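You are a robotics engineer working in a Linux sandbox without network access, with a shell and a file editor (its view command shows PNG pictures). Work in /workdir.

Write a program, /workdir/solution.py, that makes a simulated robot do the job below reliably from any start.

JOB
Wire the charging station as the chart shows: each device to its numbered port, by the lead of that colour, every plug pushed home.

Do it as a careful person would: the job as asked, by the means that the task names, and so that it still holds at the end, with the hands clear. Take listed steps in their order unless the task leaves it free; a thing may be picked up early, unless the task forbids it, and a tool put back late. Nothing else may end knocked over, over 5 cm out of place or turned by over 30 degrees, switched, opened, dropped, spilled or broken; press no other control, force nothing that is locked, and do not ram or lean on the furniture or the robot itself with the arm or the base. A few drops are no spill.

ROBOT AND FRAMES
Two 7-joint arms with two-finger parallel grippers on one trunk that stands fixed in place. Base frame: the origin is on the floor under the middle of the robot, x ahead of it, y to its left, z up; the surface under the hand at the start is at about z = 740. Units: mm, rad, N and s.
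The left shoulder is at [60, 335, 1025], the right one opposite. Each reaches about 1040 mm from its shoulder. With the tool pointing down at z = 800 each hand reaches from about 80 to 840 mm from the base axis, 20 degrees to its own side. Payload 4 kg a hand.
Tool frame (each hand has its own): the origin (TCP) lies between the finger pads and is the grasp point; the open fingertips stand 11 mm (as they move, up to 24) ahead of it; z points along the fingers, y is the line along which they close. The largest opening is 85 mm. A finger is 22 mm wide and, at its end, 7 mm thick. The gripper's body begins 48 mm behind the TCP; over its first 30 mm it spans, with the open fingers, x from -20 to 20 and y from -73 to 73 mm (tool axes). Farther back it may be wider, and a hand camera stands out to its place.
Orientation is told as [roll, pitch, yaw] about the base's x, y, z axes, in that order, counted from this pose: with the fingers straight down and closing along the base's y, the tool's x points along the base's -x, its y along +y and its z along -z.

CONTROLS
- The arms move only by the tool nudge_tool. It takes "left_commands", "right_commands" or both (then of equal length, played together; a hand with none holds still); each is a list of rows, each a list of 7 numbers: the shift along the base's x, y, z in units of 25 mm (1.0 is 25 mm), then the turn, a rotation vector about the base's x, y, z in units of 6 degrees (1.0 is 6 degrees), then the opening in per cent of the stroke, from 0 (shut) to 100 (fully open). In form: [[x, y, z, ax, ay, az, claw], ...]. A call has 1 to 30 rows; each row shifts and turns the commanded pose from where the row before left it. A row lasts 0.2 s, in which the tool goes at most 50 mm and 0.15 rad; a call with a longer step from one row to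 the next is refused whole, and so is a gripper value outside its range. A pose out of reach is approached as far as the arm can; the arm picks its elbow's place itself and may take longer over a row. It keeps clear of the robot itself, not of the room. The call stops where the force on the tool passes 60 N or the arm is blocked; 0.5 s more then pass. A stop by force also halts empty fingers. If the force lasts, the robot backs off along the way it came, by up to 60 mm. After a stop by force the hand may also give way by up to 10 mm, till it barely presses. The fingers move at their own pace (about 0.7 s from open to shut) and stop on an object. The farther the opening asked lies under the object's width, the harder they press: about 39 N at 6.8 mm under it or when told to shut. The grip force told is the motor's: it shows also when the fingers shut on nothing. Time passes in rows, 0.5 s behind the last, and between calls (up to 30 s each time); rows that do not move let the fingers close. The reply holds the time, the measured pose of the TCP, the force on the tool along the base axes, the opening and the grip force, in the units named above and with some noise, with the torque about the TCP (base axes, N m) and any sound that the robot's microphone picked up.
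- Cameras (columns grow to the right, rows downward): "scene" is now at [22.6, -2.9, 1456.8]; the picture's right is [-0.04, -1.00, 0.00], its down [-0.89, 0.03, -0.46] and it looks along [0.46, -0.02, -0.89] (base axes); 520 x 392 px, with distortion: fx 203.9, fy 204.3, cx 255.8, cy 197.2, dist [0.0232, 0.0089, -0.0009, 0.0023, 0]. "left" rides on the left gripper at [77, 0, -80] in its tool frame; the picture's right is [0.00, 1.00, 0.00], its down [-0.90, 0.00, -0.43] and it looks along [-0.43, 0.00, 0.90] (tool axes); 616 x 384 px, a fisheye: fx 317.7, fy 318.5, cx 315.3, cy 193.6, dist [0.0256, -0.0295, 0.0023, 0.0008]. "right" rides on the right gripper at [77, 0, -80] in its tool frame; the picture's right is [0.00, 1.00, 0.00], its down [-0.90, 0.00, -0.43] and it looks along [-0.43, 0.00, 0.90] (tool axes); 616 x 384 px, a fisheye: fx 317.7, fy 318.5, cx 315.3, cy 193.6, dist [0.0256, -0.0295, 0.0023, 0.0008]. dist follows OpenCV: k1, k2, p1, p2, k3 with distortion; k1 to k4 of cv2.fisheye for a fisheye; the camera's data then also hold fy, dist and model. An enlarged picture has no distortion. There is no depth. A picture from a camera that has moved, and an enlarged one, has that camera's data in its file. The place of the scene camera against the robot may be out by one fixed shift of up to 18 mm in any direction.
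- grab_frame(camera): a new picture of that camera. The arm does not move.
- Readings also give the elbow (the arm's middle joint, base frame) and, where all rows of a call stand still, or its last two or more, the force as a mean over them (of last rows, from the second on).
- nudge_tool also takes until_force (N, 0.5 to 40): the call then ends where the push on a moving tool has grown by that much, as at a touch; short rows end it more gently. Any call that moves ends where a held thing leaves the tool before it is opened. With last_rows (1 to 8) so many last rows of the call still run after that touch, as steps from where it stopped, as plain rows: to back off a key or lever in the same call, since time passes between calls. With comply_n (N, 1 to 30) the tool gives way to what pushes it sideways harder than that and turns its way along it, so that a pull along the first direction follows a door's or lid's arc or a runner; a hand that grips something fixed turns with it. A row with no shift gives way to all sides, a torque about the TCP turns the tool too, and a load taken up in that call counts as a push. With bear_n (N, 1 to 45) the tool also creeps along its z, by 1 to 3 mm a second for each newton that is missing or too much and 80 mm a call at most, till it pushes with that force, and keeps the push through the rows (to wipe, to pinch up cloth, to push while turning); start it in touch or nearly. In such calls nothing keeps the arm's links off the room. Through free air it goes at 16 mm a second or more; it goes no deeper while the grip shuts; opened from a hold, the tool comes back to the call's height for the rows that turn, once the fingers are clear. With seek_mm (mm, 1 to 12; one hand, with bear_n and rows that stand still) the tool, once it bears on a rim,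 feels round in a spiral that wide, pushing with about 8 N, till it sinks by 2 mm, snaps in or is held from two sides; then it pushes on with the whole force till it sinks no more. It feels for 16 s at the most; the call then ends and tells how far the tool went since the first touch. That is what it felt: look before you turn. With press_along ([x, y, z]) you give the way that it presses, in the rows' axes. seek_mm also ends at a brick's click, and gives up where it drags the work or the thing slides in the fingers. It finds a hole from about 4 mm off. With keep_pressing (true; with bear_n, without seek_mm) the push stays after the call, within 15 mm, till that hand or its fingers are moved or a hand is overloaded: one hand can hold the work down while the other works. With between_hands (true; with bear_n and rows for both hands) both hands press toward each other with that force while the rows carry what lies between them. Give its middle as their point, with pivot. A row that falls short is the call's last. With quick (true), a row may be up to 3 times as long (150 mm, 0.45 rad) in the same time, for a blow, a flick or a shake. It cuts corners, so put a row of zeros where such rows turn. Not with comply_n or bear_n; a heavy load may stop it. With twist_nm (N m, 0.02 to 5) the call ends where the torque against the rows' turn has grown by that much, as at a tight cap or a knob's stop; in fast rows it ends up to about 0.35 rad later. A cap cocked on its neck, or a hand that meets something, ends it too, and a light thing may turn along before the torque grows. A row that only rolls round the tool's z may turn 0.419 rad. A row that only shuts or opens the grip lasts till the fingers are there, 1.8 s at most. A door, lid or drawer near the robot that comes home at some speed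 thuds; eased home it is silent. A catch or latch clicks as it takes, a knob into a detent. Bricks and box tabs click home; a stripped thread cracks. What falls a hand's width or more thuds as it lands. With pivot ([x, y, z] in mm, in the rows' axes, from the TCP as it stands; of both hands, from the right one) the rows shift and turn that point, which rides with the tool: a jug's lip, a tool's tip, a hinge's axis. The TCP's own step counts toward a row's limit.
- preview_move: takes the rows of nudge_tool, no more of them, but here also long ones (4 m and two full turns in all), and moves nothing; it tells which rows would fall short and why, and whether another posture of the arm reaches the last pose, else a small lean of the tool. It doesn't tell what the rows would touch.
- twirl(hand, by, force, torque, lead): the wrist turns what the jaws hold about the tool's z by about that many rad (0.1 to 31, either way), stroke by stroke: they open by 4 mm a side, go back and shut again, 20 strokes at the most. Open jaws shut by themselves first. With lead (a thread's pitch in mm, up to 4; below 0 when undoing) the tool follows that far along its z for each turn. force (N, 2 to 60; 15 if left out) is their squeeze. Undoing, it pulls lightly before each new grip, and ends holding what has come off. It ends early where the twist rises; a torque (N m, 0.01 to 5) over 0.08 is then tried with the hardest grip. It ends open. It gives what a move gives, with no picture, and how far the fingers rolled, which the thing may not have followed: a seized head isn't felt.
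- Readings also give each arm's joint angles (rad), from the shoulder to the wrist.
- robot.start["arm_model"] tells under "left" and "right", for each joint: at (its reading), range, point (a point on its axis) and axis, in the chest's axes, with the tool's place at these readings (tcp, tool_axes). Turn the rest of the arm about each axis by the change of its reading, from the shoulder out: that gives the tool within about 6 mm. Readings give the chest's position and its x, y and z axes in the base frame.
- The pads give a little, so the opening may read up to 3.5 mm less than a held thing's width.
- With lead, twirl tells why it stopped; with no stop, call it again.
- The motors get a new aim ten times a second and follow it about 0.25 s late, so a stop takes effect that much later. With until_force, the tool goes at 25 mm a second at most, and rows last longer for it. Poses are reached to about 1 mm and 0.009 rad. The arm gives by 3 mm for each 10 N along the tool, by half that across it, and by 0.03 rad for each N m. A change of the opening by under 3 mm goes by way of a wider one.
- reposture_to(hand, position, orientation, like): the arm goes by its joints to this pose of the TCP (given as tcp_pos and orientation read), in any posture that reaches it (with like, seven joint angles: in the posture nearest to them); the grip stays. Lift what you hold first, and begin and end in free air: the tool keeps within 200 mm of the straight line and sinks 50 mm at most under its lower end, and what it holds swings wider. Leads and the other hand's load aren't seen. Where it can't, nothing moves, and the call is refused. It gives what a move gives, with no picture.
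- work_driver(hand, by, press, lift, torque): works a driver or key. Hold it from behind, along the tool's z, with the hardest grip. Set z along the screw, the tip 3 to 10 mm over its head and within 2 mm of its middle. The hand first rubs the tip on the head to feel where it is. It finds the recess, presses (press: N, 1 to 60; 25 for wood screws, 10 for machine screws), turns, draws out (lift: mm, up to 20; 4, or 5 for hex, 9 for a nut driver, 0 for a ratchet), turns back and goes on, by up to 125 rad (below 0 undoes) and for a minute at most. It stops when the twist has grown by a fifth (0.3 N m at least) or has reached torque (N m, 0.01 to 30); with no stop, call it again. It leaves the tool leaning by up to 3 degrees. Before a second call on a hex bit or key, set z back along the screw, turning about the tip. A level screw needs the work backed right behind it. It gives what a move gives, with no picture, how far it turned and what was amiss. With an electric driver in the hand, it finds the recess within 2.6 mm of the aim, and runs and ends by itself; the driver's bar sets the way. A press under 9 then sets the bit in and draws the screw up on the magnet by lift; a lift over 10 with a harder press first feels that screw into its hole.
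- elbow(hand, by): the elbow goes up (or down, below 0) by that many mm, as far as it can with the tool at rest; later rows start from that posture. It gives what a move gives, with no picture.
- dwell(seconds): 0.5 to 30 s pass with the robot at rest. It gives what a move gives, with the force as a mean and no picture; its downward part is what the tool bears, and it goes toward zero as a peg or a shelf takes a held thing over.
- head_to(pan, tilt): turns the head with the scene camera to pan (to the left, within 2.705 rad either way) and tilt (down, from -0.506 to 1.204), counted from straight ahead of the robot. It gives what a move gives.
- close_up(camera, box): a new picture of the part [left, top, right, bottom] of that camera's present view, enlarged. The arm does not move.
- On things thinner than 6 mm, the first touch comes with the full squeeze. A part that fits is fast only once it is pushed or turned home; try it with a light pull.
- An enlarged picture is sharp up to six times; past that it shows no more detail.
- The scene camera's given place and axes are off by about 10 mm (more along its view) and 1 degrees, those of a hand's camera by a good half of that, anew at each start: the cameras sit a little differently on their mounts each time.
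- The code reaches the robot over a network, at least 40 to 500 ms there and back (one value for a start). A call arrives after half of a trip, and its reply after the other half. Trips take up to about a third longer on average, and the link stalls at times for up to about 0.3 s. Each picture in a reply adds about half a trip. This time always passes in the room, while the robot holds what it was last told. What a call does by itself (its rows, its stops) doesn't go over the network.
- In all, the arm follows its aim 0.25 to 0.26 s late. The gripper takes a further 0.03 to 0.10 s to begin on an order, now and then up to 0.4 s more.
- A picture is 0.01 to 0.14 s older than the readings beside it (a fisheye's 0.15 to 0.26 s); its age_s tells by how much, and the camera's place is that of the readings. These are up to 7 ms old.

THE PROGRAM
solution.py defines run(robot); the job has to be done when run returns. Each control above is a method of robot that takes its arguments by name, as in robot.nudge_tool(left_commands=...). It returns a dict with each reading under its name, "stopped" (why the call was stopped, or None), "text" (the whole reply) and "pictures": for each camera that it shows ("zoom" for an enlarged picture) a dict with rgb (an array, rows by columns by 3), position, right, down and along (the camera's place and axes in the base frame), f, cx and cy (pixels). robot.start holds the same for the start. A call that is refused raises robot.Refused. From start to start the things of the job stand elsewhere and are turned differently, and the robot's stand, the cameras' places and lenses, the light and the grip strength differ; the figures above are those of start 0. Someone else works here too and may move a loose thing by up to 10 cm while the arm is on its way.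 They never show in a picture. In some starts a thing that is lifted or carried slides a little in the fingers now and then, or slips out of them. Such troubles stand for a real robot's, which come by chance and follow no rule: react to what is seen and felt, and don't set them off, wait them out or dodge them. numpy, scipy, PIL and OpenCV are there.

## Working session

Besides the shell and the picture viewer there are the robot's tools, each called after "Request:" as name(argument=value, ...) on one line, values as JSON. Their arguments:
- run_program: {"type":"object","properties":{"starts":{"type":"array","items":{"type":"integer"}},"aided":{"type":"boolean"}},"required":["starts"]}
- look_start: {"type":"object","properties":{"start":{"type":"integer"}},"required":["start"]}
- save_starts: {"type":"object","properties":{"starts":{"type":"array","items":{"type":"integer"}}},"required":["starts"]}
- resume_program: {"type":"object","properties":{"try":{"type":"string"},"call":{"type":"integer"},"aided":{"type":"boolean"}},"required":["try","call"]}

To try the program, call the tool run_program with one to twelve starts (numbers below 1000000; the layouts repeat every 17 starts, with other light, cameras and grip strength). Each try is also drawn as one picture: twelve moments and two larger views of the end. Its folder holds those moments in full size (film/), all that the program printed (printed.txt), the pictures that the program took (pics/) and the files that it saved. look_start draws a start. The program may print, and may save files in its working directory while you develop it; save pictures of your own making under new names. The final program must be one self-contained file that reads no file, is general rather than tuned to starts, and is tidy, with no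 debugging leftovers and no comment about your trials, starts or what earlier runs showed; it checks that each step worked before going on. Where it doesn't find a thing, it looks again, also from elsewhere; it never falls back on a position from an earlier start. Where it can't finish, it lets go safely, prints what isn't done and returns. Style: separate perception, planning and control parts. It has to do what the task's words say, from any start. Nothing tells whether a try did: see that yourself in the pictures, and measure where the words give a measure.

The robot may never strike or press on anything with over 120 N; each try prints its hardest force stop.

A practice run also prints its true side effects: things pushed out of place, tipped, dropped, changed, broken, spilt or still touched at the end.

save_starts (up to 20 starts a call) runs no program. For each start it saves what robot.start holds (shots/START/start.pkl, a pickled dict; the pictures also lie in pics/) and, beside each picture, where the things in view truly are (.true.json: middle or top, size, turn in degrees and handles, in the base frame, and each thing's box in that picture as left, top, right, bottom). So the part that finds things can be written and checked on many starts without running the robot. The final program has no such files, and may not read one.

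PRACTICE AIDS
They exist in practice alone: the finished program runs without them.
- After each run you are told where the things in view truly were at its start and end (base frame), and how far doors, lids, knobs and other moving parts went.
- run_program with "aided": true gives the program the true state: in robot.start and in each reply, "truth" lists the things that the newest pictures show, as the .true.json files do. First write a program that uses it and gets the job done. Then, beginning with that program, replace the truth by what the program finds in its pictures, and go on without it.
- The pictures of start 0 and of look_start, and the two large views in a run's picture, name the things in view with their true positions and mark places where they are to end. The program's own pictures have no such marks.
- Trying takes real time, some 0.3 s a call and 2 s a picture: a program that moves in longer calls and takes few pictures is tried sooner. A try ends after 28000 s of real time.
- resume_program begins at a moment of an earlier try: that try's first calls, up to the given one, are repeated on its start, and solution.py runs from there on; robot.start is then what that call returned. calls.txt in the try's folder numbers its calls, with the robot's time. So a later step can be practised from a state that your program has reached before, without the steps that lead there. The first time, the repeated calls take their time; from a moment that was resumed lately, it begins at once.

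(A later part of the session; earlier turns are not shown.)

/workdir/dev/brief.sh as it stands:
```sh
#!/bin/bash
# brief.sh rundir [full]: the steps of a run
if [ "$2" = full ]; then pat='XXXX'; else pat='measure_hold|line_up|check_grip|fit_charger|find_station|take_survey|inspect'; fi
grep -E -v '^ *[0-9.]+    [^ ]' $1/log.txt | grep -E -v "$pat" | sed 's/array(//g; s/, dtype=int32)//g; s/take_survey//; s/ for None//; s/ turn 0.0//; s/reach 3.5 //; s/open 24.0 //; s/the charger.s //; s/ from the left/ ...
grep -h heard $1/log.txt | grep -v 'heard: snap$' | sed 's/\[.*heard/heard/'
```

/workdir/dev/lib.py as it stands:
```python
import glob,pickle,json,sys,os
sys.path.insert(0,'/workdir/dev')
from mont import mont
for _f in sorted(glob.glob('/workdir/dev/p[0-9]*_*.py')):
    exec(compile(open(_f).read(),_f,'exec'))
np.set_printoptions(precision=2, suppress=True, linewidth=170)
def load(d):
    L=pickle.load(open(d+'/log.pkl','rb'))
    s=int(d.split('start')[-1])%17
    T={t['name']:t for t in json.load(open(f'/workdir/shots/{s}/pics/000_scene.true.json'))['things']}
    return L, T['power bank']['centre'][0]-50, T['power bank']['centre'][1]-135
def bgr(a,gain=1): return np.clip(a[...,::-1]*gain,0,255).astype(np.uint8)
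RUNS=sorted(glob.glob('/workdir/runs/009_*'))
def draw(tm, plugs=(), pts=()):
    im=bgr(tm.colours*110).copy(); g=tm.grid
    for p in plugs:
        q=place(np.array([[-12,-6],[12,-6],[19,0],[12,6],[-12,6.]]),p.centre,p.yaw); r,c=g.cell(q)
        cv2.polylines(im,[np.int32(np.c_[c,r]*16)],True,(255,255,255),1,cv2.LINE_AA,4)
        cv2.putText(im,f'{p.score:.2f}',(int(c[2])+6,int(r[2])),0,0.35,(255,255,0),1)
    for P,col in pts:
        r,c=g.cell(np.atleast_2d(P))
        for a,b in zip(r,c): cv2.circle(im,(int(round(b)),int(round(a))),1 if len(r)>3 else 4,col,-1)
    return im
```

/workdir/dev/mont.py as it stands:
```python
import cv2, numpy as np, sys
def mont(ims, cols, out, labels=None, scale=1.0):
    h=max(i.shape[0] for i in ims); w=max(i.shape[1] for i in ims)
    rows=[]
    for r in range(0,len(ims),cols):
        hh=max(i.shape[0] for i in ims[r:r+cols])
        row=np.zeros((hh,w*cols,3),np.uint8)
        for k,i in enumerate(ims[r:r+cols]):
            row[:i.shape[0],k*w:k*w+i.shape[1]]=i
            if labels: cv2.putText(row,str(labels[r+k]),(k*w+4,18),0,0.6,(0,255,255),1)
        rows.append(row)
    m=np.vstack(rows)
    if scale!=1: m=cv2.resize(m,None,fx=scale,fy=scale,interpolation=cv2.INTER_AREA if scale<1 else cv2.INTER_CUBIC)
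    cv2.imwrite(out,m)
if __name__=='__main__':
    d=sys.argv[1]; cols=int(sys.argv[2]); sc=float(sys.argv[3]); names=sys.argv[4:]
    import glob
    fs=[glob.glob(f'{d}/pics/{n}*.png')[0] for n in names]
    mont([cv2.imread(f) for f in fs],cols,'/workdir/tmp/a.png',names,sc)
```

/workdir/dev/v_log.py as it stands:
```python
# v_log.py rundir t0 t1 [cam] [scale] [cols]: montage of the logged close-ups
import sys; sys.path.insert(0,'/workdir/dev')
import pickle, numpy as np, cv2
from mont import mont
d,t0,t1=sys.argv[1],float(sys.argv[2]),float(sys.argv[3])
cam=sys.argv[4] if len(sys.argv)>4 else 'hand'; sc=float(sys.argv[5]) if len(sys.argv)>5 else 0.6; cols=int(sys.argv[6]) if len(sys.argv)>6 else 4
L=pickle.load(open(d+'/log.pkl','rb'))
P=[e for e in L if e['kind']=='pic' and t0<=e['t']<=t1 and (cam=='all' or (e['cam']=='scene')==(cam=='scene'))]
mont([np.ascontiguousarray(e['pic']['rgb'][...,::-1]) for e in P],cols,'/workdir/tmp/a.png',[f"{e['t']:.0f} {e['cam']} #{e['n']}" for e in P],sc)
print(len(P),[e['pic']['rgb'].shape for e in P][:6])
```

Request:
run_program(starts=[34,35,37,38,39,40,43,44,46,47,48,49], aided=true)

```text
start 34: the program ran to its end; ended at 1177 s after 700 calls; force stops 0; side effects: none; picture: runs/022_start34/film.png
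truly, at the start (base frame, mm): red lead middle [265.0, -112.0, 745.0]; red plug middle [348.0, -22.0, 744.0], turned -57.0 degrees; red plug middle [380.0, -76.0, 745.0], turned -58.0 degrees; blue lead middle [308.0, -244.0, 742.0]; blue plug middle [427.0, -261.0, 744.0], turned -112.0 degrees; blue plug middle [406.0, -313.0, 744.0], turned -112.0 degrees; yellow lead middle [325.0, 72.0, 742.0]; yellow plug middle [445.0, 73.0, 744.0], turned -103.0 degrees; yellow plug middle [433.0, 18.0, 744.0], turned -103.0 degrees; green lead middle [298.0, -110.0, 742.0]; green plug middle [417.0, -126.0, 744.0], turned -112.0 degrees; green plug middle [395.0, -179.0, 744.0], turned -109.0 degrees; travel speaker middle [533.0, -195.0, 775.0], turned -90.0 degrees; pocket router middle [539.0, -295.0, 768.0], turned -90.0 degrees; power bank middle [540.0, 75.0, 768.0], turned -90.0 degrees; loan phone middle [562.0, 175.0, 768.0], turned -90.0 degrees
truly, at the end (base frame, mm): red lead middle [373.0, 67.0, 754.0]; red plug middle [478.0, 175.0, 768.0], turned -90.0 degrees; red plug middle [478.0, -41.0, 768.0], turned -90.0 degrees; blue lead middle [363.0, 39.0, 755.0]; blue plug middle [478.0, 74.0, 768.0], turned -90.0 degrees; blue plug middle [478.0, -6.0, 768.0], turned -90.0 degrees; yellow lead middle [363.0, -150.0, 754.0]; yellow plug middle [478.0, -114.0, 768.0], turned -90.0 degrees; yellow plug middle [478.0, -195.0, 768.0], turned -90.0 degrees; green lead middle [374.0, -184.0, 754.0]; green plug middle [478.0, -77.0, 768.0], turned -90.0 degrees; green plug middle [478.0, -294.0, 768.0], turned -90.0 degrees; wide rocker middle [332.0, 532.0, 744.0], turned -94.0 degrees; scrap tray middle [285.0, -530.0, 755.0], turned -90.0 degrees; switch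 module middle [246.0, 554.0, 752.0], turned -86.0 degrees; switch module middle [246.0, 501.0, 752.0], turned -93.0 degrees
All eight plugs are home.

start 35: the program ran to its end; ended at 84 s after 61 calls; force stops 0; side effects: none; picture: runs/022_start35/film.png
truly, at the start (base frame, mm): red lead middle [312.0, -16.0, 742.0]; red plug middle [411.0, 45.0, 744.0], turned -73.0 degrees; red plug middle [436.0, -5.0, 744.0], turned -75.0 degrees; blue lead middle [374.0, -288.0, 742.0]; blue plug middle [482.0, -238.0, 744.0], turned -79.0 degrees; blue plug middle [493.0, -293.0, 744.0], turned -79.0 degrees; yellow lead middle [379.0, 158.0, 742.0]; yellow plug middle [488.0, 207.0, 744.0], turned -79.0 degrees; yellow plug middle [499.0, 152.0, 744.0], turned -79.0 degrees; green lead middle [300.0, -34.0, 745.0]; green plug middle [431.0, -49.0, 744.0], turned -100.0 degrees; green plug middle [383.0, -102.0, 744.0], turned -105.0 degrees; power bank middle [590.0, 125.0, 768.0], turned -90.0 degrees; travel speaker middle [583.0, -145.0, 775.0], turned -90.0 degrees; loan phone middle [612.0, 225.0, 768.0], turned -90.0 degrees; pocket router middle [589.0, -245.0, 768.0], turned -90.0 degrees
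truly, at the end (base frame, mm): red lead middle [312.0, -16.0, 742.0]; red plug middle [411.0, 45.0, 744.0], turned -73.0 degrees; red plug middle [436.0, -5.0, 744.0], turned -75.0 degrees; blue lead middle [374.0, -288.0, 742.0]; blue plug middle [482.0, -238.0, 744.0], turned -79.0 degrees; blue plug middle [493.0, -293.0, 744.0], turned -79.0 degrees; yellow lead middle [379.0, 158.0, 742.0]; yellow plug middle [488.0, 207.0, 744.0], turned -79.0 degrees; yellow plug middle [499.0, 152.0, 744.0], turned -79.0 degrees; green lead middle [300.0, -34.0, 745.0]; green plug middle [431.0, -49.0, 744.0], turned -100.0 degrees; green plug middle [383.0, -102.0, 744.0], turned -105.0 degrees; travel speaker middle [583.0, -145.0, 775.0], turned -90.0 degrees; power bank middle [590.0, 125.0, 768.0], turned -90.0 degrees; scrap tray middle [335.0, -480.0, 755.0], turned -90.0 degrees; pocket router middle [589.0, -245.0, 768.0], turned -90.0 degrees
Stopped: the left hand did not get a clear sight of the charger.
Not done: nothing is wired.

start 37: the program ran to its end; ended at 751 s after 416 calls; force stops 0; side effects: none; picture: runs/022_start37/film.png
truly, at the start (base frame, mm): red lead middle [360.0, -22.0, 742.0]; red plug middle [477.0, 4.0, 744.0], turned -91.0 degrees; red plug middle [476.0, -52.0, 744.0], turned -91.0 degrees; blue lead middle [323.0, -348.0, 742.0]; blue plug middle [419.0, -276.0, 744.0], turned -67.0 degrees; blue plug middle [441.0, -328.0, 744.0], turned -67.0 degrees; yellow lead middle [375.0, 75.0, 742.0]; yellow plug middle [479.0, 134.0, 744.0], turned -74.0 degrees; yellow plug middle [495.0, 80.0, 744.0], turned -74.0 degrees; green lead middle [353.0, -191.0, 742.0]; green plug middle [445.0, -115.0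, 744.0], turned -64.0 degrees; green plug middle [469.0, -165.0, 744.0], turned -64.0 degrees; power bank middle [590.0, 25.0, 768.0], turned -90.0 degrees; pocket router middle [589.0, -345.0, 768.0], turned -90.0 degrees; travel speaker middle [583.0, -245.0, 775.0], turned -90.0 degrees; loan phone middle [612.0, 125.0, 768.0], turned -90.0 degrees
truly, at the end (base frame, mm): red lead middle [423.0, 16.0, 754.0]; red plug middle [528.0, 124.0, 768.0], turned -90.0 degrees; red plug middle [528.0, -91.0, 768.0], turned -90.0 degrees; blue lead middle [413.0, -19.0, 754.0]; blue plug middle [528.0, 25.0, 768.0], turned -90.0 degrees; blue plug middle [528.0, -55.0, 768.0], turned -90.0 degrees; yellow lead middle [413.0, -209.0, 754.0]; yellow plug middle [528.0, -164.0, 768.0], turned -90.0 degrees; yellow plug middle [528.0, -244.0, 768.0], turned -90.0 degrees; green lead middle [424.0, -235.0, 753.0]; green plug middle [528.0, -128.0, 768.0], turned -90.0 degrees; green plug middle [528.0, -344.0, 768.0], turned -90.0 degrees; switch module middle [296.0, 557.0, 752.0], turned -92.0 degrees; switch module middle [296.0, 504.0, 752.0], turned -86.0 degrees; scrap tray middle [335.0, -580.0, 755.0], turned -90.0 degrees; switch module middle [296.0, 610.0, 752.0], turned -85.0 degrees
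All eight plugs are home.

start 38: the program ran to its end; ended at 897 s after 516 calls; force stops 0; side effects: none; picture: runs/022_start38/film.png
truly, at the start (base frame, mm): red lead middle [354.0, 105.0, 744.0]; red plug middle [473.0, 70.0, 745.0], turned -120.0 degrees; red plug middle [436.0, 20.0, 744.0], turned -117.0 degrees; blue lead middle [363.0, -182.0, 742.0]; blue plug middle [483.0, -187.0, 744.0], turned -106.0 degrees; blue plug middle [468.0, -241.0, 744.0], turned -106.0 degrees; yellow lead middle [360.0, 102.0, 744.0]; yellow plug middle [454.0, 174.0, 744.0], turned -69.0 degrees; yellow plug middle [481.0, 122.0, 744.0], turned -66.0 degrees; green lead middle [375.0, -28.0, 742.0]; green plug middle [490.0, -61.0, 744.0], turned -120.0 degrees; green plug middle [462.0, -110.0, 744.0], turned -120.0 degrees; travel speaker middle [583.0, -145.0, 775.0], turned -90.0 degrees; pocket router middle [589.0, -245.0, 768.0], turned -90.0 degrees; loan phone middle [612.0, 225.0, 768.0], turned -90.0 degrees; power bank middle [590.0, 125.0, 768.0], turned -90.0 degrees
truly, at the end (base frame, mm): red lead middle [423.0, 117.0, 754.0]; red plug middle [528.0, 225.0, 768.0], turned -90.0 degrees; red plug middle [528.0, 8.0, 768.0], turned -90.0 degrees; blue lead middle [413.0, 89.0, 755.0]; blue plug middle [528.0, 125.0, 768.0], turned -90.0 degrees; blue plug middle [528.0, 44.0, 768.0], turned -90.0 degrees; yellow lead middle [413.0, -102.0, 756.0]; yellow plug middle [528.0, -145.0, 768.0], turned 90.0 degrees; yellow plug middle [528.0, -64.0, 768.0], turned 90.0 degrees; green lead middle [424.0, -136.0, 754.0]; green plug middle [528.0, -28.0, 768.0], turned -90.0 degrees; green plug middle [528.0, -246.0,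 768.0], turned -90.0 degrees; switch module middle [296.0, 551.0, 752.0], turned -93.0 degrees; switch module middle [296.0, 604.0, 752.0], turned -86.0 degrees; wide rocker middle [382.0, 518.0, 744.0], turned -93.0 degrees; scrap tray middle [335.0, -480.0, 755.0], turned -90.0 degrees
All eight plugs are home.

start 39: the program ran to its end; ended at 1041 s after 619 calls; force stops 0; side effects: none; picture: runs/022_start39/film.png
truly, at the start (base frame, mm): red lead middle [346.0, -40.0, 742.0]; red plug middle [435.0, 40.0, 744.0], turned -62.0 degrees; red plug middle [462.0, -9.0, 744.0], turned -62.0 degrees; blue lead middle [331.0, -278.0, 743.0]; blue plug middle [451.0, -268.0, 744.0], turned -92.0 degrees; blue plug middle [441.0, -319.0, 744.0], turned -100.0 degrees; yellow lead middle [263.0, 97.0, 742.0]; yellow plug middle [380.0, 69.0, 744.0], turned -117.0 degrees; yellow plug middle [354.0, 19.0, 744.0], turned -117.0 degrees; green lead middle [336.0, -205.0, 743.0]; green plug middle [443.0, -144.0, 744.0], turned -74.0 degrees; green plug middle [453.0, -200.0, 744.0], turned -73.0 degrees; loan phone middle [612.0, 175.0, 768.0], turned -90.0 degrees; power bank middle [590.0, 75.0, 768.0], turned -90.0 degrees; cover frame middle [460.0, 360.0, 747.0], turned -87.0 degrees; socket module middle [575.0, 375.0, 754.0], turned -86.0 degrees
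truly, at the end (base frame, mm): red lead middle [423.0, 66.0, 753.0]; red plug middle [528.0, 175.0, 768.0], turned -90.0 degrees; red plug middle [528.0, -42.0, 768.0], turned -90.0 degrees; blue lead middle [277.0, -8.0, 751.0]; blue plug middle [394.0, -38.0, 749.0], turned -27.0 degrees; blue plug middle [305.0, 29.0, 746.0], turned -172.0 degrees; yellow lead middle [422.0, -121.0, 755.0]; yellow plug middle [528.0, -113.0, 769.0], turned -90.0 degrees; yellow plug middle [527.0, -191.0, 768.0], turned -103.0 degrees; green lead middle [425.0, -165.0, 762.0]; green plug middle [528.0, -78.0, 769.0], turned -90.0 degrees; green plug middle [526.0, -289.0, 769.0], turned -109.0 degrees; switch module middle [296.0, 554.0, 752.0], turned -86.0 degrees; switch module middle [296.0, 501.0, 752.0], turned -93.0 degrees; scrap tray middle [335.0, -530.0, 755.0], turned -90.0 degrees; switch module middle [296.0, 607.0, 752.0], turned -92.0 degrees
Not done: the blue plug is not home in the charger's port 1; the blue plug is not home in device 2 from the left.

start 40: the program ran to its end; ended at 732 s after 407 calls; force stops 0; side effects: none; picture: runs/022_start40/film.png
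truly, at the start (base frame, mm): red lead middle [286.0, 31.0, 742.0]; red plug middle [390.0, 91.0, 744.0], turned -74.0 degrees; red plug middle [406.0, 37.0, 744.0], turned -74.0 degrees; blue lead middle [332.0, -299.0, 742.0]; blue plug middle [413.0, -211.0, 744.0], turned -56.0 degrees; blue plug middle [444.0, -258.0, 744.0], turned -56.0 degrees; yellow lead middle [327.0, 147.0, 742.0]; yellow plug middle [425.0, 216.0, 744.0], turned -68.0 degrees; yellow plug middle [446.0, 164.0, 744.0], turned -68.0 degrees; green lead middle [319.0, -172.0, 742.0]; green plug middle [424.0, -114.0, 744.0], turned -75.0 degrees; green plug middle [439.0, -169.0, 744.0], turned -75.0 degrees; travel speaker middle [533.0, -145.0, 775.0], turned -90.0 degrees; pocket router middle [539.0, -245.0, 768.0], turned -90.0 degrees; power bank middle [540.0, 125.0, 768.0], turned -90.0 degrees; loan phone middle [562.0, 225.0, 768.0], turned -90.0 degrees
truly, at the end (base frame, mm): red lead middle [374.0, 116.0, 754.0]; red plug middle [478.0, 225.0, 768.0], turned -90.0 degrees; red plug middle [478.0, 8.0, 768.0], turned -90.0 degrees; blue lead middle [363.0, 89.0, 755.0]; blue plug middle [478.0, 125.0, 768.0], turned -90.0 degrees; blue plug middle [478.0, 44.0, 768.0], turned -90.0 degrees; yellow lead middle [363.0, -107.0, 754.0]; yellow plug middle [478.0, -64.0, 768.0], turned -90.0 degrees; yellow plug middle [478.0, -144.0, 768.0], turned -90.0 degrees; green lead middle [374.0, -136.0, 753.0]; green plug middle [478.0, -28.0, 768.0], turned -89.0 degrees; green plug middle [478.0, -244.0, 768.0], turned -91.0 degrees; wide rocker middle [332.0, 518.0, 744.0], turned -93.0 degrees; earpiece speaker middle [300.0, -610.0, 749.0], turned -90.0 degrees; wide rocker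 middle [332.0, 582.0, 744.0], turned -94.0 degrees; scrap tray middle [285.0, -480.0, 755.0], turned -90.0 degrees
All eight plugs are home.

start 43: the program ran to its end; ended at 1032 s after 587 calls; force stops 0; side effects: none; picture: runs/022_start43/film.png
truly, at the start (base frame, mm): red lead middle [352.0, 45.0, 743.0]; red plug middle [448.0, 118.0, 744.0], turned -65.0 degrees; red plug middle [470.0, 65.0, 744.0], turned -66.0 degrees; blue lead middle [316.0, -141.0, 742.0]; blue plug middle [434.0, -162.0, 744.0], turned -114.0 degrees; blue plug middle [412.0, -214.0, 744.0], turned -114.0 degrees; yellow lead middle [387.0, 234.0, 742.0]; yellow plug middle [502.0, 266.0, 744.0], turned -88.0 degrees; yellow plug middle [504.0, 210.0, 744.0], turned -88.0 degrees; green lead middle [333.0, 33.0, 744.0]; green plug middle [451.0, 12.0, 745.0], turned -113.0 degrees; green plug middle [428.0, -39.0, 744.0], turned -113.0 degrees; travel speaker middle [583.0, -145.0, 775.0], turned -90.0 degrees; pocket router middle [589.0, -245.0, 768.0], turned -90.0 degrees; power bank middle [590.0, 125.0, 768.0], turned -90.0 degrees; loan phone middle [612.0, 225.0, 768.0], turned -90.0 degrees
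truly, at the end (base frame, mm): red lead middle [423.0, 116.0, 754.0]; red plug middle [528.0, 224.0, 768.0], turned -89.0 degrees; red plug middle [528.0, 8.0, 768.0], turned -90.0 degrees; blue lead middle [413.0, 85.0, 755.0]; blue plug middle [528.0, 124.0, 768.0], turned -90.0 degrees; blue plug middle [528.0, 44.0, 768.0], turned -90.0 degrees; yellow lead middle [413.0, -108.0, 755.0]; yellow plug middle [528.0, -64.0, 768.0], turned -90.0 degrees; yellow plug middle [528.0, -145.0, 768.0], turned -90.0 degrees; green lead middle [424.0, -136.0, 755.0]; green plug middle [528.0, -245.0, 768.0], turned 90.0 degrees; green plug middle [528.0, -28.0, 768.0], turned 90.0 degrees; switch module middle [296.0, 551.0, 752.0], turned -93.0 degrees; scrap tray middle [335.0, -480.0, 755.0], turned -90.0 degrees; switch module middle [296.0, 604.0, 752.0], turned -86.0 degrees; earpiece speaker middle [350.0, -610.0, 749.0], turned -90.0 degrees
All eight plugs are home.

start 44: the program ran to its end; ended at 1100 s after 605 calls; force stops 0; side effects: none; picture: runs/022_start44/film.png
truly, at the start (base frame, mm): red lead middle [363.0, 62.0, 743.0]; red plug middle [471.0, 12.0, 744.0], turned -127.0 degrees; red plug middle [439.0, -31.0, 744.0], turned -128.0 degrees; blue lead middle [281.0, -210.0, 742.0]; blue plug middle [395.0, -247.0, 744.0], turned -122.0 degrees; blue plug middle [366.0, -295.0, 744.0], turned -122.0 degrees; yellow lead middle [366.0, 111.0, 743.0]; yellow plug middle [482.0, 116.0, 744.0], turned -97.0 degrees; yellow plug middle [481.0, 79.0, 744.0], turned -99.0 degrees; green lead middle [376.0, -99.0, 742.0]; green plug middle [491.0, -65.0, 744.0], turned -87.0 degrees; green plug middle [493.0, -121.0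, 744.0], turned -87.0 degrees; pocket router middle [589.0, -345.0, 768.0], turned -90.0 degrees; travel speaker middle [583.0, -245.0, 775.0], turned -90.0 degrees; power bank middle [590.0, 25.0, 768.0], turned -90.0 degrees; loan phone middle [612.0, 125.0, 768.0], turned -90.0 degrees
truly, at the end (base frame, mm): red lead middle [423.0, 16.0, 754.0]; red plug middle [528.0, 125.0, 768.0], turned -90.0 degrees; red plug middle [528.0, -92.0, 768.0], turned -90.0 degrees; blue lead middle [413.0, -11.0, 755.0]; blue plug middle [528.0, 25.0, 768.0], turned -90.0 degrees; blue plug middle [528.0, -56.0, 768.0], turned -90.0 degrees; yellow lead middle [413.0, -199.0, 754.0]; yellow plug middle [528.0, -164.0, 768.0], turned -90.0 degrees; yellow plug middle [528.0, -245.0, 768.0], turned -90.0 degrees; green lead middle [424.0, -237.0, 755.0]; green plug middle [528.0, -128.0, 768.0], turned -90.0 degrees; green plug middle [528.0, -345.0, 768.0], turned -90.0 degrees; switch module middle [296.0, 557.0, 752.0], turned -92.0 degrees; switch module middle [296.0, 504.0, 752.0], turned -86.0 degrees; scrap tray middle [335.0, -580.0, 755.0], turned -90.0 degrees; switch module middle [296.0, 610.0, 752.0], turned -85.0 degrees
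All eight plugs are home.

start 46: the program ran to its end; ended at 699 s after 422 calls; force stops 0; side effects: none; picture: runs/022_start46/film.png
truly, at the start (base frame, mm): red lead middle [358.0, 114.0, 743.0]; red plug middle [476.0, 117.0, 744.0], turned -101.0 degrees; red plug middle [468.0, 63.0, 744.0], turned -102.0 degrees; blue lead middle [302.0, -154.0, 742.0]; blue plug middle [422.0, -165.0, 744.0], turned -109.0 degrees; blue plug middle [404.0, -218.0, 744.0], turned -109.0 degrees; yellow lead middle [342.0, 188.0, 743.0]; yellow plug middle [449.0, 246.0, 744.0], turned -74.0 degrees; yellow plug middle [460.0, 193.0, 744.0], turned -78.0 degrees; green lead middle [385.0, -3.0, 742.0]; green plug middle [502.0, 22.0, 744.0], turned -91.0 degrees; green plug middle [501.0, -34.0, 744.0], turned -91.0 degrees; power bank middle [590.0, 125.0, 768.0], turned -90.0 degrees; loan phone middle [612.0, 225.0, 768.0], turned -90.0 degrees; travel speaker middle [583.0, -145.0, 775.0], turned -90.0 degrees; pocket router middle [589.0, -245.0, 768.0], turned -90.0 degrees
truly, at the end (base frame, mm): red lead middle [423.0, 116.0, 753.0]; red plug middle [528.0, 225.0, 768.0], turned -90.0 degrees; red plug middle [528.0, 8.0, 768.0], turned -90.0 degrees; blue lead middle [416.0, 48.0, 757.0]; blue plug middle [515.0, 119.0, 777.0], turned -70.0 degrees; blue plug middle [528.0, 44.0, 768.0], turned -90.0 degrees; yellow lead middle [547.0, 108.0, 766.0]; yellow plug middle [471.0, 204.0, 752.0], turned -91.0 degrees; yellow plug middle [421.0, 75.0, 747.0], turned -80.0 degrees; green lead middle [424.0, -135.0, 753.0]; green plug middle [528.0, -27.0, 768.0], turned -90.0 degrees; green plug middle [528.0, -244.0, 768.0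], turned -90.0 degrees; switch module middle [296.0, 551.0, 752.0], turned -93.0 degrees; scrap tray middle [335.0, -480.0, 755.0], turned -90.0 degrees; switch module middle [296.0, 604.0, 752.0], turned -86.0 degrees; earpiece speaker middle [350.0, -610.0, 749.0], turned -90.0 degrees
Not done: the yellow plug is not home in the charger's port 4; the yellow plug is not home in device 3 from the left.

start 47: the program ran to its end; ended at 1049 s after 644 calls; force stops 0; side effects: none; picture: runs/022_start47/film.png
truly, at the start (base frame, mm): red lead middle [333.0, -125.0, 743.0]; red plug middle [418.0, -39.0, 744.0], turned -57.0 degrees; red plug middle [445.0, -86.0, 744.0], turned -60.0 degrees; blue lead middle [316.0, -313.0, 742.0]; blue plug middle [436.0, -318.0, 744.0], turned -106.0 degrees; blue plug middle [420.0, -372.0, 744.0], turned -106.0 degrees; yellow lead middle [302.0, -20.0, 742.0]; yellow plug middle [382.0, 70.0, 744.0], turned -55.0 degrees; yellow plug middle [414.0, 24.0, 744.0], turned -55.0 degrees; green lead middle [315.0, -180.0, 743.0]; green plug middle [436.0, -198.0, 744.0], turned -109.0 degrees; green plug middle [411.0, -247.0, 744.0], turned -112.0 degrees; power bank middle [540.0, 25.0, 768.0], turned -90.0 degrees; pocket router middle [539.0, -345.0, 768.0], turned -90.0 degrees; loan phone middle [562.0, 125.0, 768.0], turned -90.0 degrees; earpiece cap middle [550.0, -620.0, 752.0], turned -90.0 degrees
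truly, at the end (base frame, mm): red lead middle [373.0, 17.0, 755.0]; red plug middle [478.0, -92.0, 768.0], turned 90.0 degrees; red plug middle [478.0, 125.0, 768.0], turned 90.0 degrees; blue lead middle [363.0, -19.0, 755.0]; blue plug middle [478.0, 25.0, 768.0], turned -90.0 degrees; blue plug middle [478.0, -56.0, 768.0], turned -90.0 degrees; yellow lead middle [363.0, -200.0, 755.0]; yellow plug middle [478.0, -164.0, 768.0], turned -90.0 degrees; yellow plug middle [478.0, -245.0, 768.0], turned -90.0 degrees; green lead middle [374.0, -236.0, 753.0]; green plug middle [478.0, -128.0, 768.0], turned -90.0 degrees; green plug middle [478.0, -345.0, 768.0], turned -90.0 degrees; scrap tray middle [285.0, -580.0, 755.0], turned -90.0 degrees; switch module middle [246.0, 557.0, 752.0], turned -92.0 degrees; wide rocker middle [332.0, 482.0, 744.0], turned -94.0 degrees; switch module middle [246.0, 504.0, 752.0], turned -86.0 degrees
All eight plugs are home.

start 48: the program ran to its end; ended at 866 s after 451 calls; force stops 0; side effects: none; picture: runs/022_start48/film.png
truly, at the start (base frame, mm): red lead middle [413.0, -76.0, 742.0]; red plug middle [514.0, -11.0, 744.0], turned -71.0 degrees; red plug middle [532.0, -64.0, 744.0], turned -71.0 degrees; blue lead middle [438.0, -239.0, 743.0]; blue plug middle [553.0, -272.0, 744.0], turned -119.0 degrees; blue plug middle [525.0, -322.0, 744.0], turned -119.0 degrees; yellow lead middle [380.0, 77.0, 742.0]; yellow plug middle [500.0, 83.0, 744.0], turned -101.0 degrees; yellow plug middle [489.0, 28.0, 744.0], turned -101.0 degrees; green lead middle [414.0, -260.0, 744.0]; green plug middle [503.0, -178.0, 745.0], turned -62.0 degrees; green plug middle [528.0, -228.0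, 745.0], turned -60.0 degrees; travel speaker middle [633.0, -245.0, 775.0], turned -90.0 degrees; pocket router middle [639.0, -345.0, 768.0], turned -90.0 degrees; power bank middle [640.0, 25.0, 768.0], turned -90.0 degrees; loan phone middle [662.0, 125.0, 768.0], turned -90.0 degrees
truly, at the end (base frame, mm): red lead middle [473.0, 16.0, 753.0]; red plug middle [578.0, 124.0, 768.0], turned -90.0 degrees; red plug middle [578.0, -91.0, 768.0], turned -90.0 degrees; blue lead middle [463.0, -17.0, 754.0]; blue plug middle [578.0, 24.0, 768.0], turned -90.0 degrees; blue plug middle [578.0, -55.0, 768.0], turned -90.0 degrees; yellow lead middle [463.0, -204.0, 754.0]; yellow plug middle [578.0, -164.0, 768.0], turned -90.0 degrees; yellow plug middle [578.0, -244.0, 768.0], turned -90.0 degrees; green lead middle [474.0, -235.0, 753.0]; green plug middle [578.0, -127.0, 768.0], turned -90.0 degrees; green plug middle [578.0, -344.0, 768.0], turned -90.0 degrees; switch module middle [346.0, 557.0, 752.0], turned -92.0 degrees; switch module middle [346.0, 504.0, 752.0], turned -86.0 degrees; scrap tray middle [385.0, -580.0, 755.0], turned -90.0 degrees; switch module middle [346.0, 610.0, 752.0], turned -85.0 degrees
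All eight plugs are home.

start 49: the program ran to its end; ended at 702 s after 435 calls; force stops 0; side effects: none; picture: runs/022_start49/film.png
truly, at the start (base frame, mm): red lead middle [358.0, 170.0, 742.0]; red plug middle [478.0, 168.0, 744.0], turned -105.0 degrees; red plug middle [464.0, 114.0, 744.0], turned -105.0 degrees; blue lead middle [362.0, -131.0, 742.0]; blue plug middle [478.0, -161.0, 744.0], turned -118.0 degrees; blue plug middle [452.0, -210.0, 744.0], turned -118.0 degrees; yellow lead middle [373.0, 273.0, 742.0]; yellow plug middle [493.0, 267.0, 744.0], turned -106.0 degrees; yellow plug middle [478.0, 213.0, 744.0], turned -106.0 degrees; green lead middle [330.0, 67.0, 742.0]; green plug middle [449.0, 51.0, 744.0], turned -111.0 degrees; green plug middle [429.0, -1.0, 744.0], turned -111.0 degrees; pocket router middle [589.0, -195.0, 768.0], turned -90.0 degrees; power bank middle [590.0, 175.0, 768.0], turned -90.0 degrees; travel speaker middle [583.0, -95.0, 775.0], turned -90.0 degrees; loan phone middle [612.0, 275.0, 768.0], turned -90.0 degrees
truly, at the end (base frame, mm): red lead middle [424.0, 167.0, 754.0]; red plug middle [528.0, 276.0, 768.0], turned -90.0 degrees; red plug middle [528.0, 58.0, 768.0], turned -90.0 degrees; blue lead middle [413.0, 132.0, 755.0]; blue plug middle [528.0, 176.0, 768.0], turned -90.0 degrees; blue plug middle [528.0, 94.0, 768.0], turned -90.0 degrees; yellow lead middle [413.0, -58.0, 755.0]; yellow plug middle [527.0, -13.0, 769.0], turned -90.0 degrees; yellow plug middle [528.0, -94.0, 768.0], turned -90.0 degrees; green lead middle [423.0, -85.0, 754.0]; green plug middle [528.0, 22.0, 768.0], turned -90.0 degrees; green plug middle [527.0, -194.0, 768.0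], turned -90.0 degrees; earpiece speaker middle [350.0, -560.0, 749.0], turned -90.0 degrees; switch module middle [296.0, 601.0, 752.0], turned -93.0 degrees; wide rocker middle [382.0, 568.0, 744.0], turned -93.0 degrees; cover frame middle [330.0, 460.0, 747.0], turned -92.0 degrees
All eight plugs are home.
```

```bash
cd /workdir; for s in 39 46; do echo == $s; dev/brief.sh runs/022_start$s | grep -v depth; done; echo == 35; cat runs/022_start35/log.txt | cut -c1-220 | head -40
```

```text
== 39
  62.2 left green [-285 -165] reach 219.0 open 14.0 -> ([-296, -131], 0.15) LIFT
 118.4 right green [-109  -59] -> port 3
 162.2 right green [ -86 -152] -> device 4
 205.4 right red [-271  -24] reach 227.0 open 14.0 -> ([-296, 92], 0.15) LIFT turn 3.1
 258.9 right red [-94  75] -> port 2
 305.2 left red [-110  178] -> device 1
 349.3 left yellow [-353  170] reach 243.0 open 14.0 -> ([-296, -76], 0.15) LIFT turn 3.1
 411.9 left yellow [-293  -74] reach 227.0 open 14.0 -> ([-296, -139], 0.45) LIFT
 471.5 right yellow [-138  -26] -> port 4
 486.2 PRINT Trying again: the fingers did not close on the yellow lead alone.
 494.2 left yellow [-301 -136] reach 223.0 open 14.0 -> ([-296, -76], 0.15) LIFT turn 3.1
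 547.1 right yellow [-117   -3] -> port 4
 590.8 right yellow [ -68 -120] -> device 3
 633.0 right blue [ -65 -159] reach 63.0 open 14.0 -> ([-75, -90], -1.72)
 667.2 right blue [-120 -171] -> ([-69, 78], 0.4)
 682.4 PRINT Trying again: the fingers did not close on the blue lead alone.
 690.4 right blue [-122 -173] -> ([-69, 78], 0.4)
 705.9 PRINT Trying again: the fingers did not close on the blue lead alone.
 712.9 right blue [-109 -145] reach 35.0 open 14.0 -> ([-164, 0], 0.24)
 750.1 right blue [ -89 -171] reach 35.0 open 14.0 -> ([-218, -185], -0.4)
 789.4 right blue [-93 -78] reach 211.0 open 14.0 -> ([-287, 92], 0.15) LIFT turn 3.1
 799.9 PRINT Trying again: the blue cable is not where it was seen.
 810.5 right blue [-203 -203] -> ([-85, -165], -0.4)
 824.6 PRINT Trying again: the fingers did not close on the blue lead alone.
 831.9 right blue [-203 -203] -> ([-85, -165], -0.4)
 846.4 PRINT Trying again: the fingers did not close on the blue lead alone.
 853.8 right blue [-216 -174] reach 35.0 open 14.0 -> ([-242, -153], -0.4)
 885.5 right blue [-134 -145] reach 35.0 open 14.0 -> ([-162, -13], 0.4) CROWDED turn 3.1
 890.8 PRINT Trying again: the blue cable is not where it was seen.
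 897.2 right blue [-115 -120] -> ([-173, 38], 0.4) turn 3.1
 902.1 PRINT Trying again: there is no room for the fingers at the blue lead.
 908.0 right blue [-155 -139] reach 63.0 open 14.0 -> ([-184, -75], -1.13) CROWDED
 939.7 right blue [-113   -7] reach 243.0 open 14.0 -> ([-287, 92], 0.15) LIFT turn 3.1
 998.3 right blue [-77  59] -> port 1
1040.8 PRINT Not done: the blue plug is not home in port 1; the blue plug is not home in device 2.
== 46
  60.9 left red [-269  140] reach 223.0 open 14.0 -> ([-295, 116], -0.0) LIFT turn 3.1
  66.9 PRINT Trying again: there is no room for the fingers at the red lead.
  72.4 left red [-268  128] reach 211.0 open 14.0 -> ([-295, 116], -0.0) LIFT turn 3.1
 123.1 left red [-299  106] reach 227.0 open 14.0 -> ([-279, 3], 0.6) LIFT
 173.9 left red [-286    7] reach 227.0 open 14.0 -> ([-287, 195], -0.3) LIFT turn 3.1
 224.0 right green [-240    5] reach 223.0 open 14.0 -> ([-287, -12], -0.3) LIFT turn 3.1
 274.9 right green [-90 -26] -> port 3
 315.0 right green [-102 -131] open 18.0 -> device 4
 356.1 left red [-94 184] -> device 1
 395.8 left red [-109   85] -> port 2
 438.0 right blue [-320 -113] reach 223.0 open 14.0 -> ([-296, 108], -0.3) LIFT
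 490.0 left blue [-124    6] -> port 1
 533.7 left blue [-105  117] reach 35.0 open 14.0 -> ([-130, 81], 0.4)
 568.1 left blue [-97 108] -> device 2
 608.6 left yellow [-87 135] reach 35.0 open 14.0 -> ([-162, 21], -0.4) CROWDED turn 3.1
 621.7 PRINT Trying again: the left arm did not arrive: stopped in row 1 (left hand): the held thing left the tool; the commanded pose is now the measured one.
 632.7 None
 635.8 left yellow [-79 135] reach 35.0 open 14.0 -> ([-154, 21], -0.4) CROWDED turn 3.1
 654.6 PRINT Trying again: the left arm did not arrive: stopped in row 13 (left hand): the force on the tool changed by as much as was asked; the commanded pose now lies 
 669.6 None
 672.7 left yellow [-41 202] reach 36.0 open 14.0 -> ([-131, 149], -0.4)
 677.1 PRINT Trying again: the yellow cable is not where it was seen.
 682.8 None
 685.9 left yellow [-39 200] reach 36.0 open 14.0 -> ([-131, 149], -0.4)
 690.2 PRINT Trying again: the yellow cable is not where it was seen.
 695.8 None
 698.9 None
 698.9 PRINT Not done: the yellow plug is not home in port 4; the yellow plug is not home in device 3.
== 35
   3.6    #1 l [320.5, 539.9, 991.4] [0.0, -0.002, 0.6] F [0.4, 0.2, -0.5] w 84.8  
   6.7    reposture left None
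   9.5    #3 r [319.6, -539.3, 988.5] [0.009, 0.002, -0.6] F [1.0, 0.8, -0.6] w 85.6  
  19.1    #10 l [496.4, -9.9, 855.6] [0.002, -0.555, -0.031] F [-0.3, 0.1, -1.8] w 84.8  
  22.3    #13 l [495.9, -9.4, 845.2] [0.0, -0.356, -0.251] F [-0.3, 0.4, -0.2] w 84.8  
  25.9    #16 l [501.3, -35.2, 845.6] [0.006, -0.354, 0.544] F [-0.4, 0.0, 0.4] w 84.8  
  29.2    #19 l [502.9, -44.5, 849.4] [-0.299, -0.356, 0.005] F [0.3, 0.0, -0.7] w 84.8  
  32.3    #22 l [506.2, -16.2, 815.3] [0.0, -0.054, -0.002] F [-0.2, -1.2, -0.1] w 84.8  
  32.3 fit_charger 5 (array([536.86,  -5.7 , 770.55]), np.float64(0.0888415416692016), array([ 0.22,  0.05, -0.08,  3.68, 46.78, 11.18]), 7.668685874217573)
  37.2    #24 l [321.6, 537.3, 990.1] [-0.002, -0.005, 0.593] F [-0.1, 0.1, -0.6] w 84.8  
  38.2    #25 r [319.7, -538.7, 988.8] [0.003, 0.0, -0.598] F [0.2, 0.0, -0.1] w 85.6  
  44.5    #29 l [498.2, -9.6, 856.3] [0.002, -0.552, -0.03] F [-0.2, -0.5, -0.2] w 84.8  
  47.8    #32 l [496.0, -9.4, 846.2] [-0.002, -0.355, -0.251] F [-0.2, -0.4, 0.8] w 84.8  
  51.4    #35 l [501.9, -34.3, 846.2] [0.007, -0.354, 0.546] F [-0.6, 0.4, 0.0] w 84.8  
  54.7    #38 l [502.1, -44.2, 849.6] [-0.301, -0.354, 0.003] F [-0.9, -1.4, 0.7] w 84.8  
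  57.8    #41 l [506.9, -14.8, 815.7] [0.002, -0.052, 0.0] F [0.3, 0.6, 0.5] w 84.8  
  57.8 fit_charger 5 (array([537.28,  -5.98, 770.46]), np.float64(0.08003408931710768), array([ 0.21,  0.05, -0.07,  4.08, 45.01, 10.76]), 7.674896070963348)
  62.5    #43 l [321.5, 537.9, 991.1] [-0.002, -0.004, 0.597] F [0.4, -0.7, 0.0] w 84.8  
  63.5    #44 r [319.6, -538.7, 988.8] [0.004, 0.0, -0.6] F [0.1, 1.0, -0.4] w 85.6  
  69.8    #48 l [497.3, -9.2, 857.4] [0.002, -0.552, -0.03] F [-0.4, 0.8, 0.0] w 84.8  
  73.4    #51 l [496.8, -8.2, 846.8] [0.0, -0.354, -0.249] F [0.3, 1.2, -0.3] w 84.8  
  77.1    #54 l [502.0, -35.5, 846.8] [0.003, -0.356, 0.55] F [0.5, -0.2, -0.2] w 84.8  
  80.3    #57 l [502.6, -44.1, 850.9] [-0.3, -0.356, 0.003] F [0.5, -0.1, 0.3] w 84.8  
  83.3    #60 l [506.9, -14.8, 817.2] [0.002, -0.052, 0.0] F [0.2, -0.6, -0.6] w 84.8  
  83.3 fit_charger 5 (array([537.44,  -5.84, 770.43]), np.float64(0.0842751186469112), array([ 0.2 ,  0.05, -0.07,  3.97, 43.4 ,  9.22]), 7.47688448614304)
  83.3 PRINT Stopped: the left hand did not get a clear sight of the charger.
  83.3 PRINT Not done: nothing is wired.
```

```bash
cd /workdir; python3 dev/v_sv.py runs/022_start39 0 2000 0.45 4
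```

```text
(no output)
```

View /workdir/tmp/a.png

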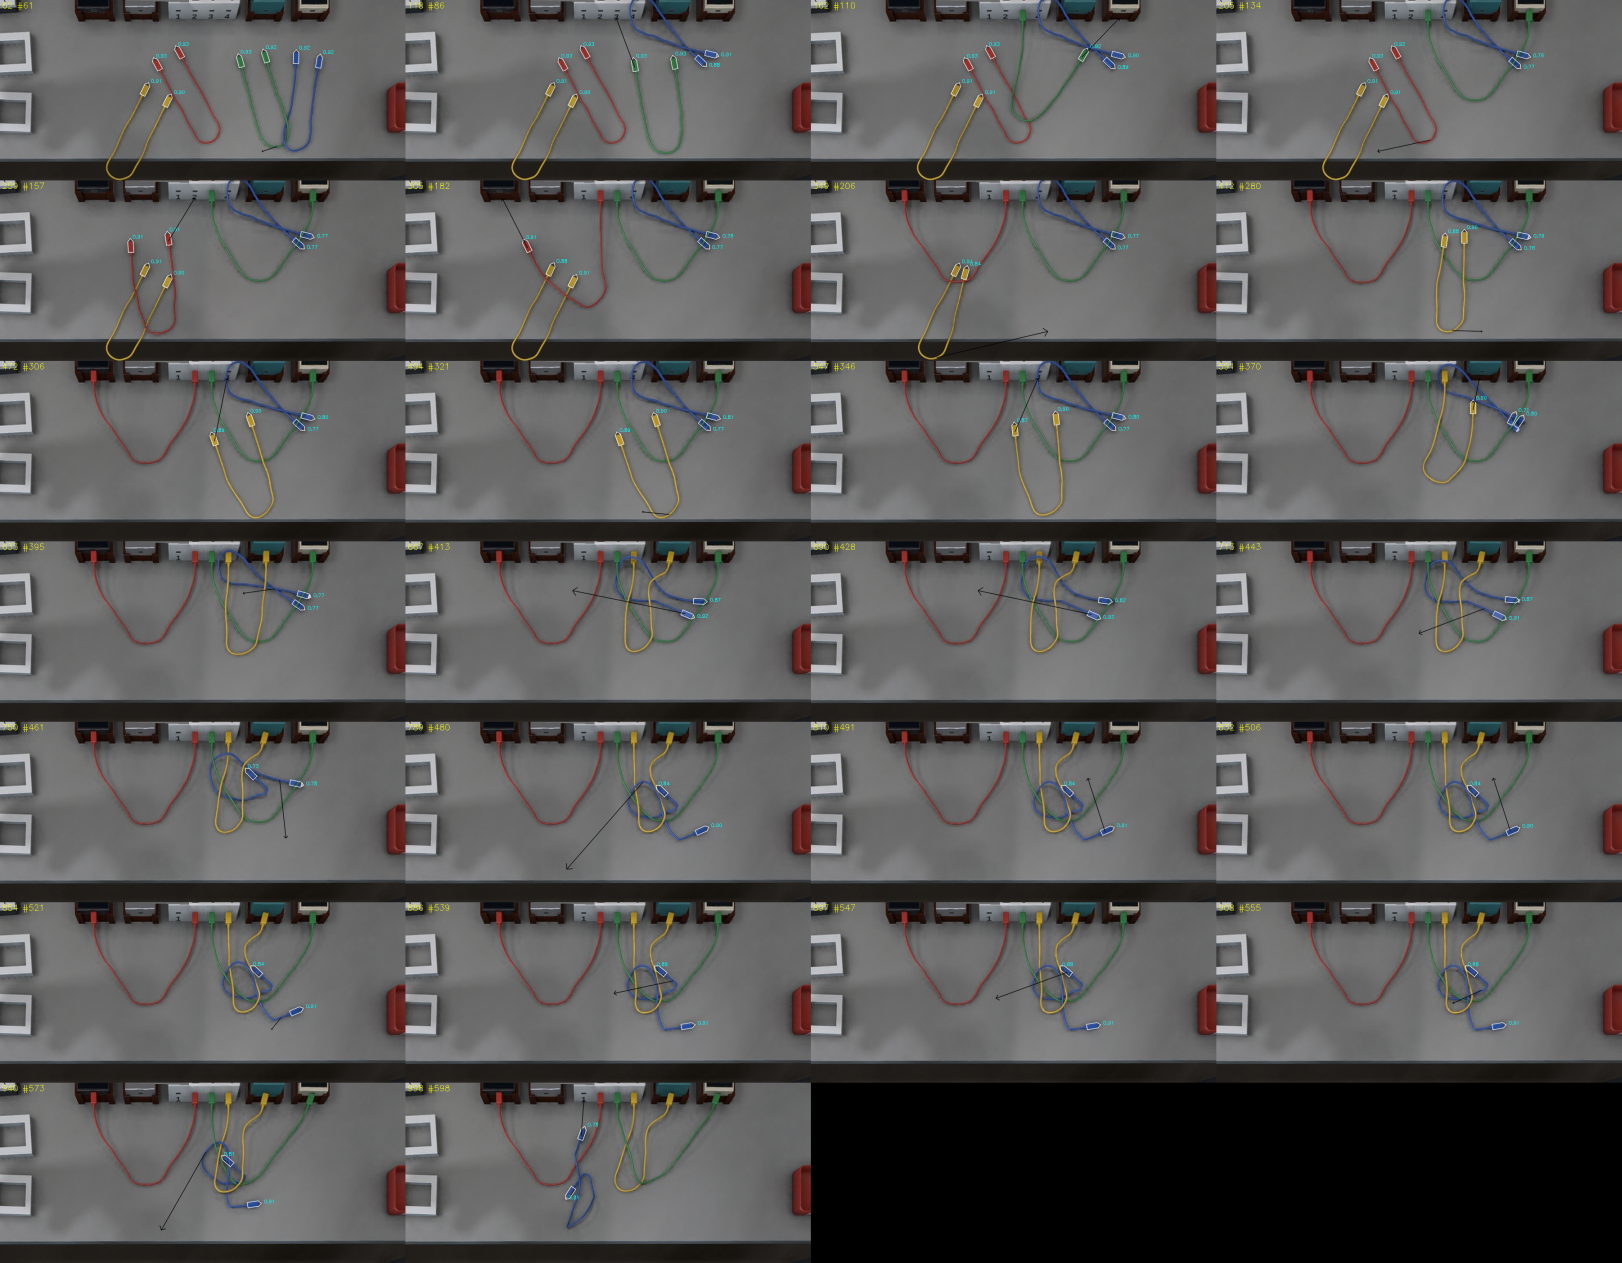

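```bash
cd /workdir; python3 dev/v_sv.py runs/022_start46 0 680 0.45 4; cp tmp/a.png tmp/b.png; python3 dev/v_log.py runs/022_start35 0 33 all 0.6 3
```

```text
7 [(392, 520, 3), (392, 520, 3), (616, 616, 3), (616, 616, 3), (616, 616, 3), (616, 616, 3)]
```

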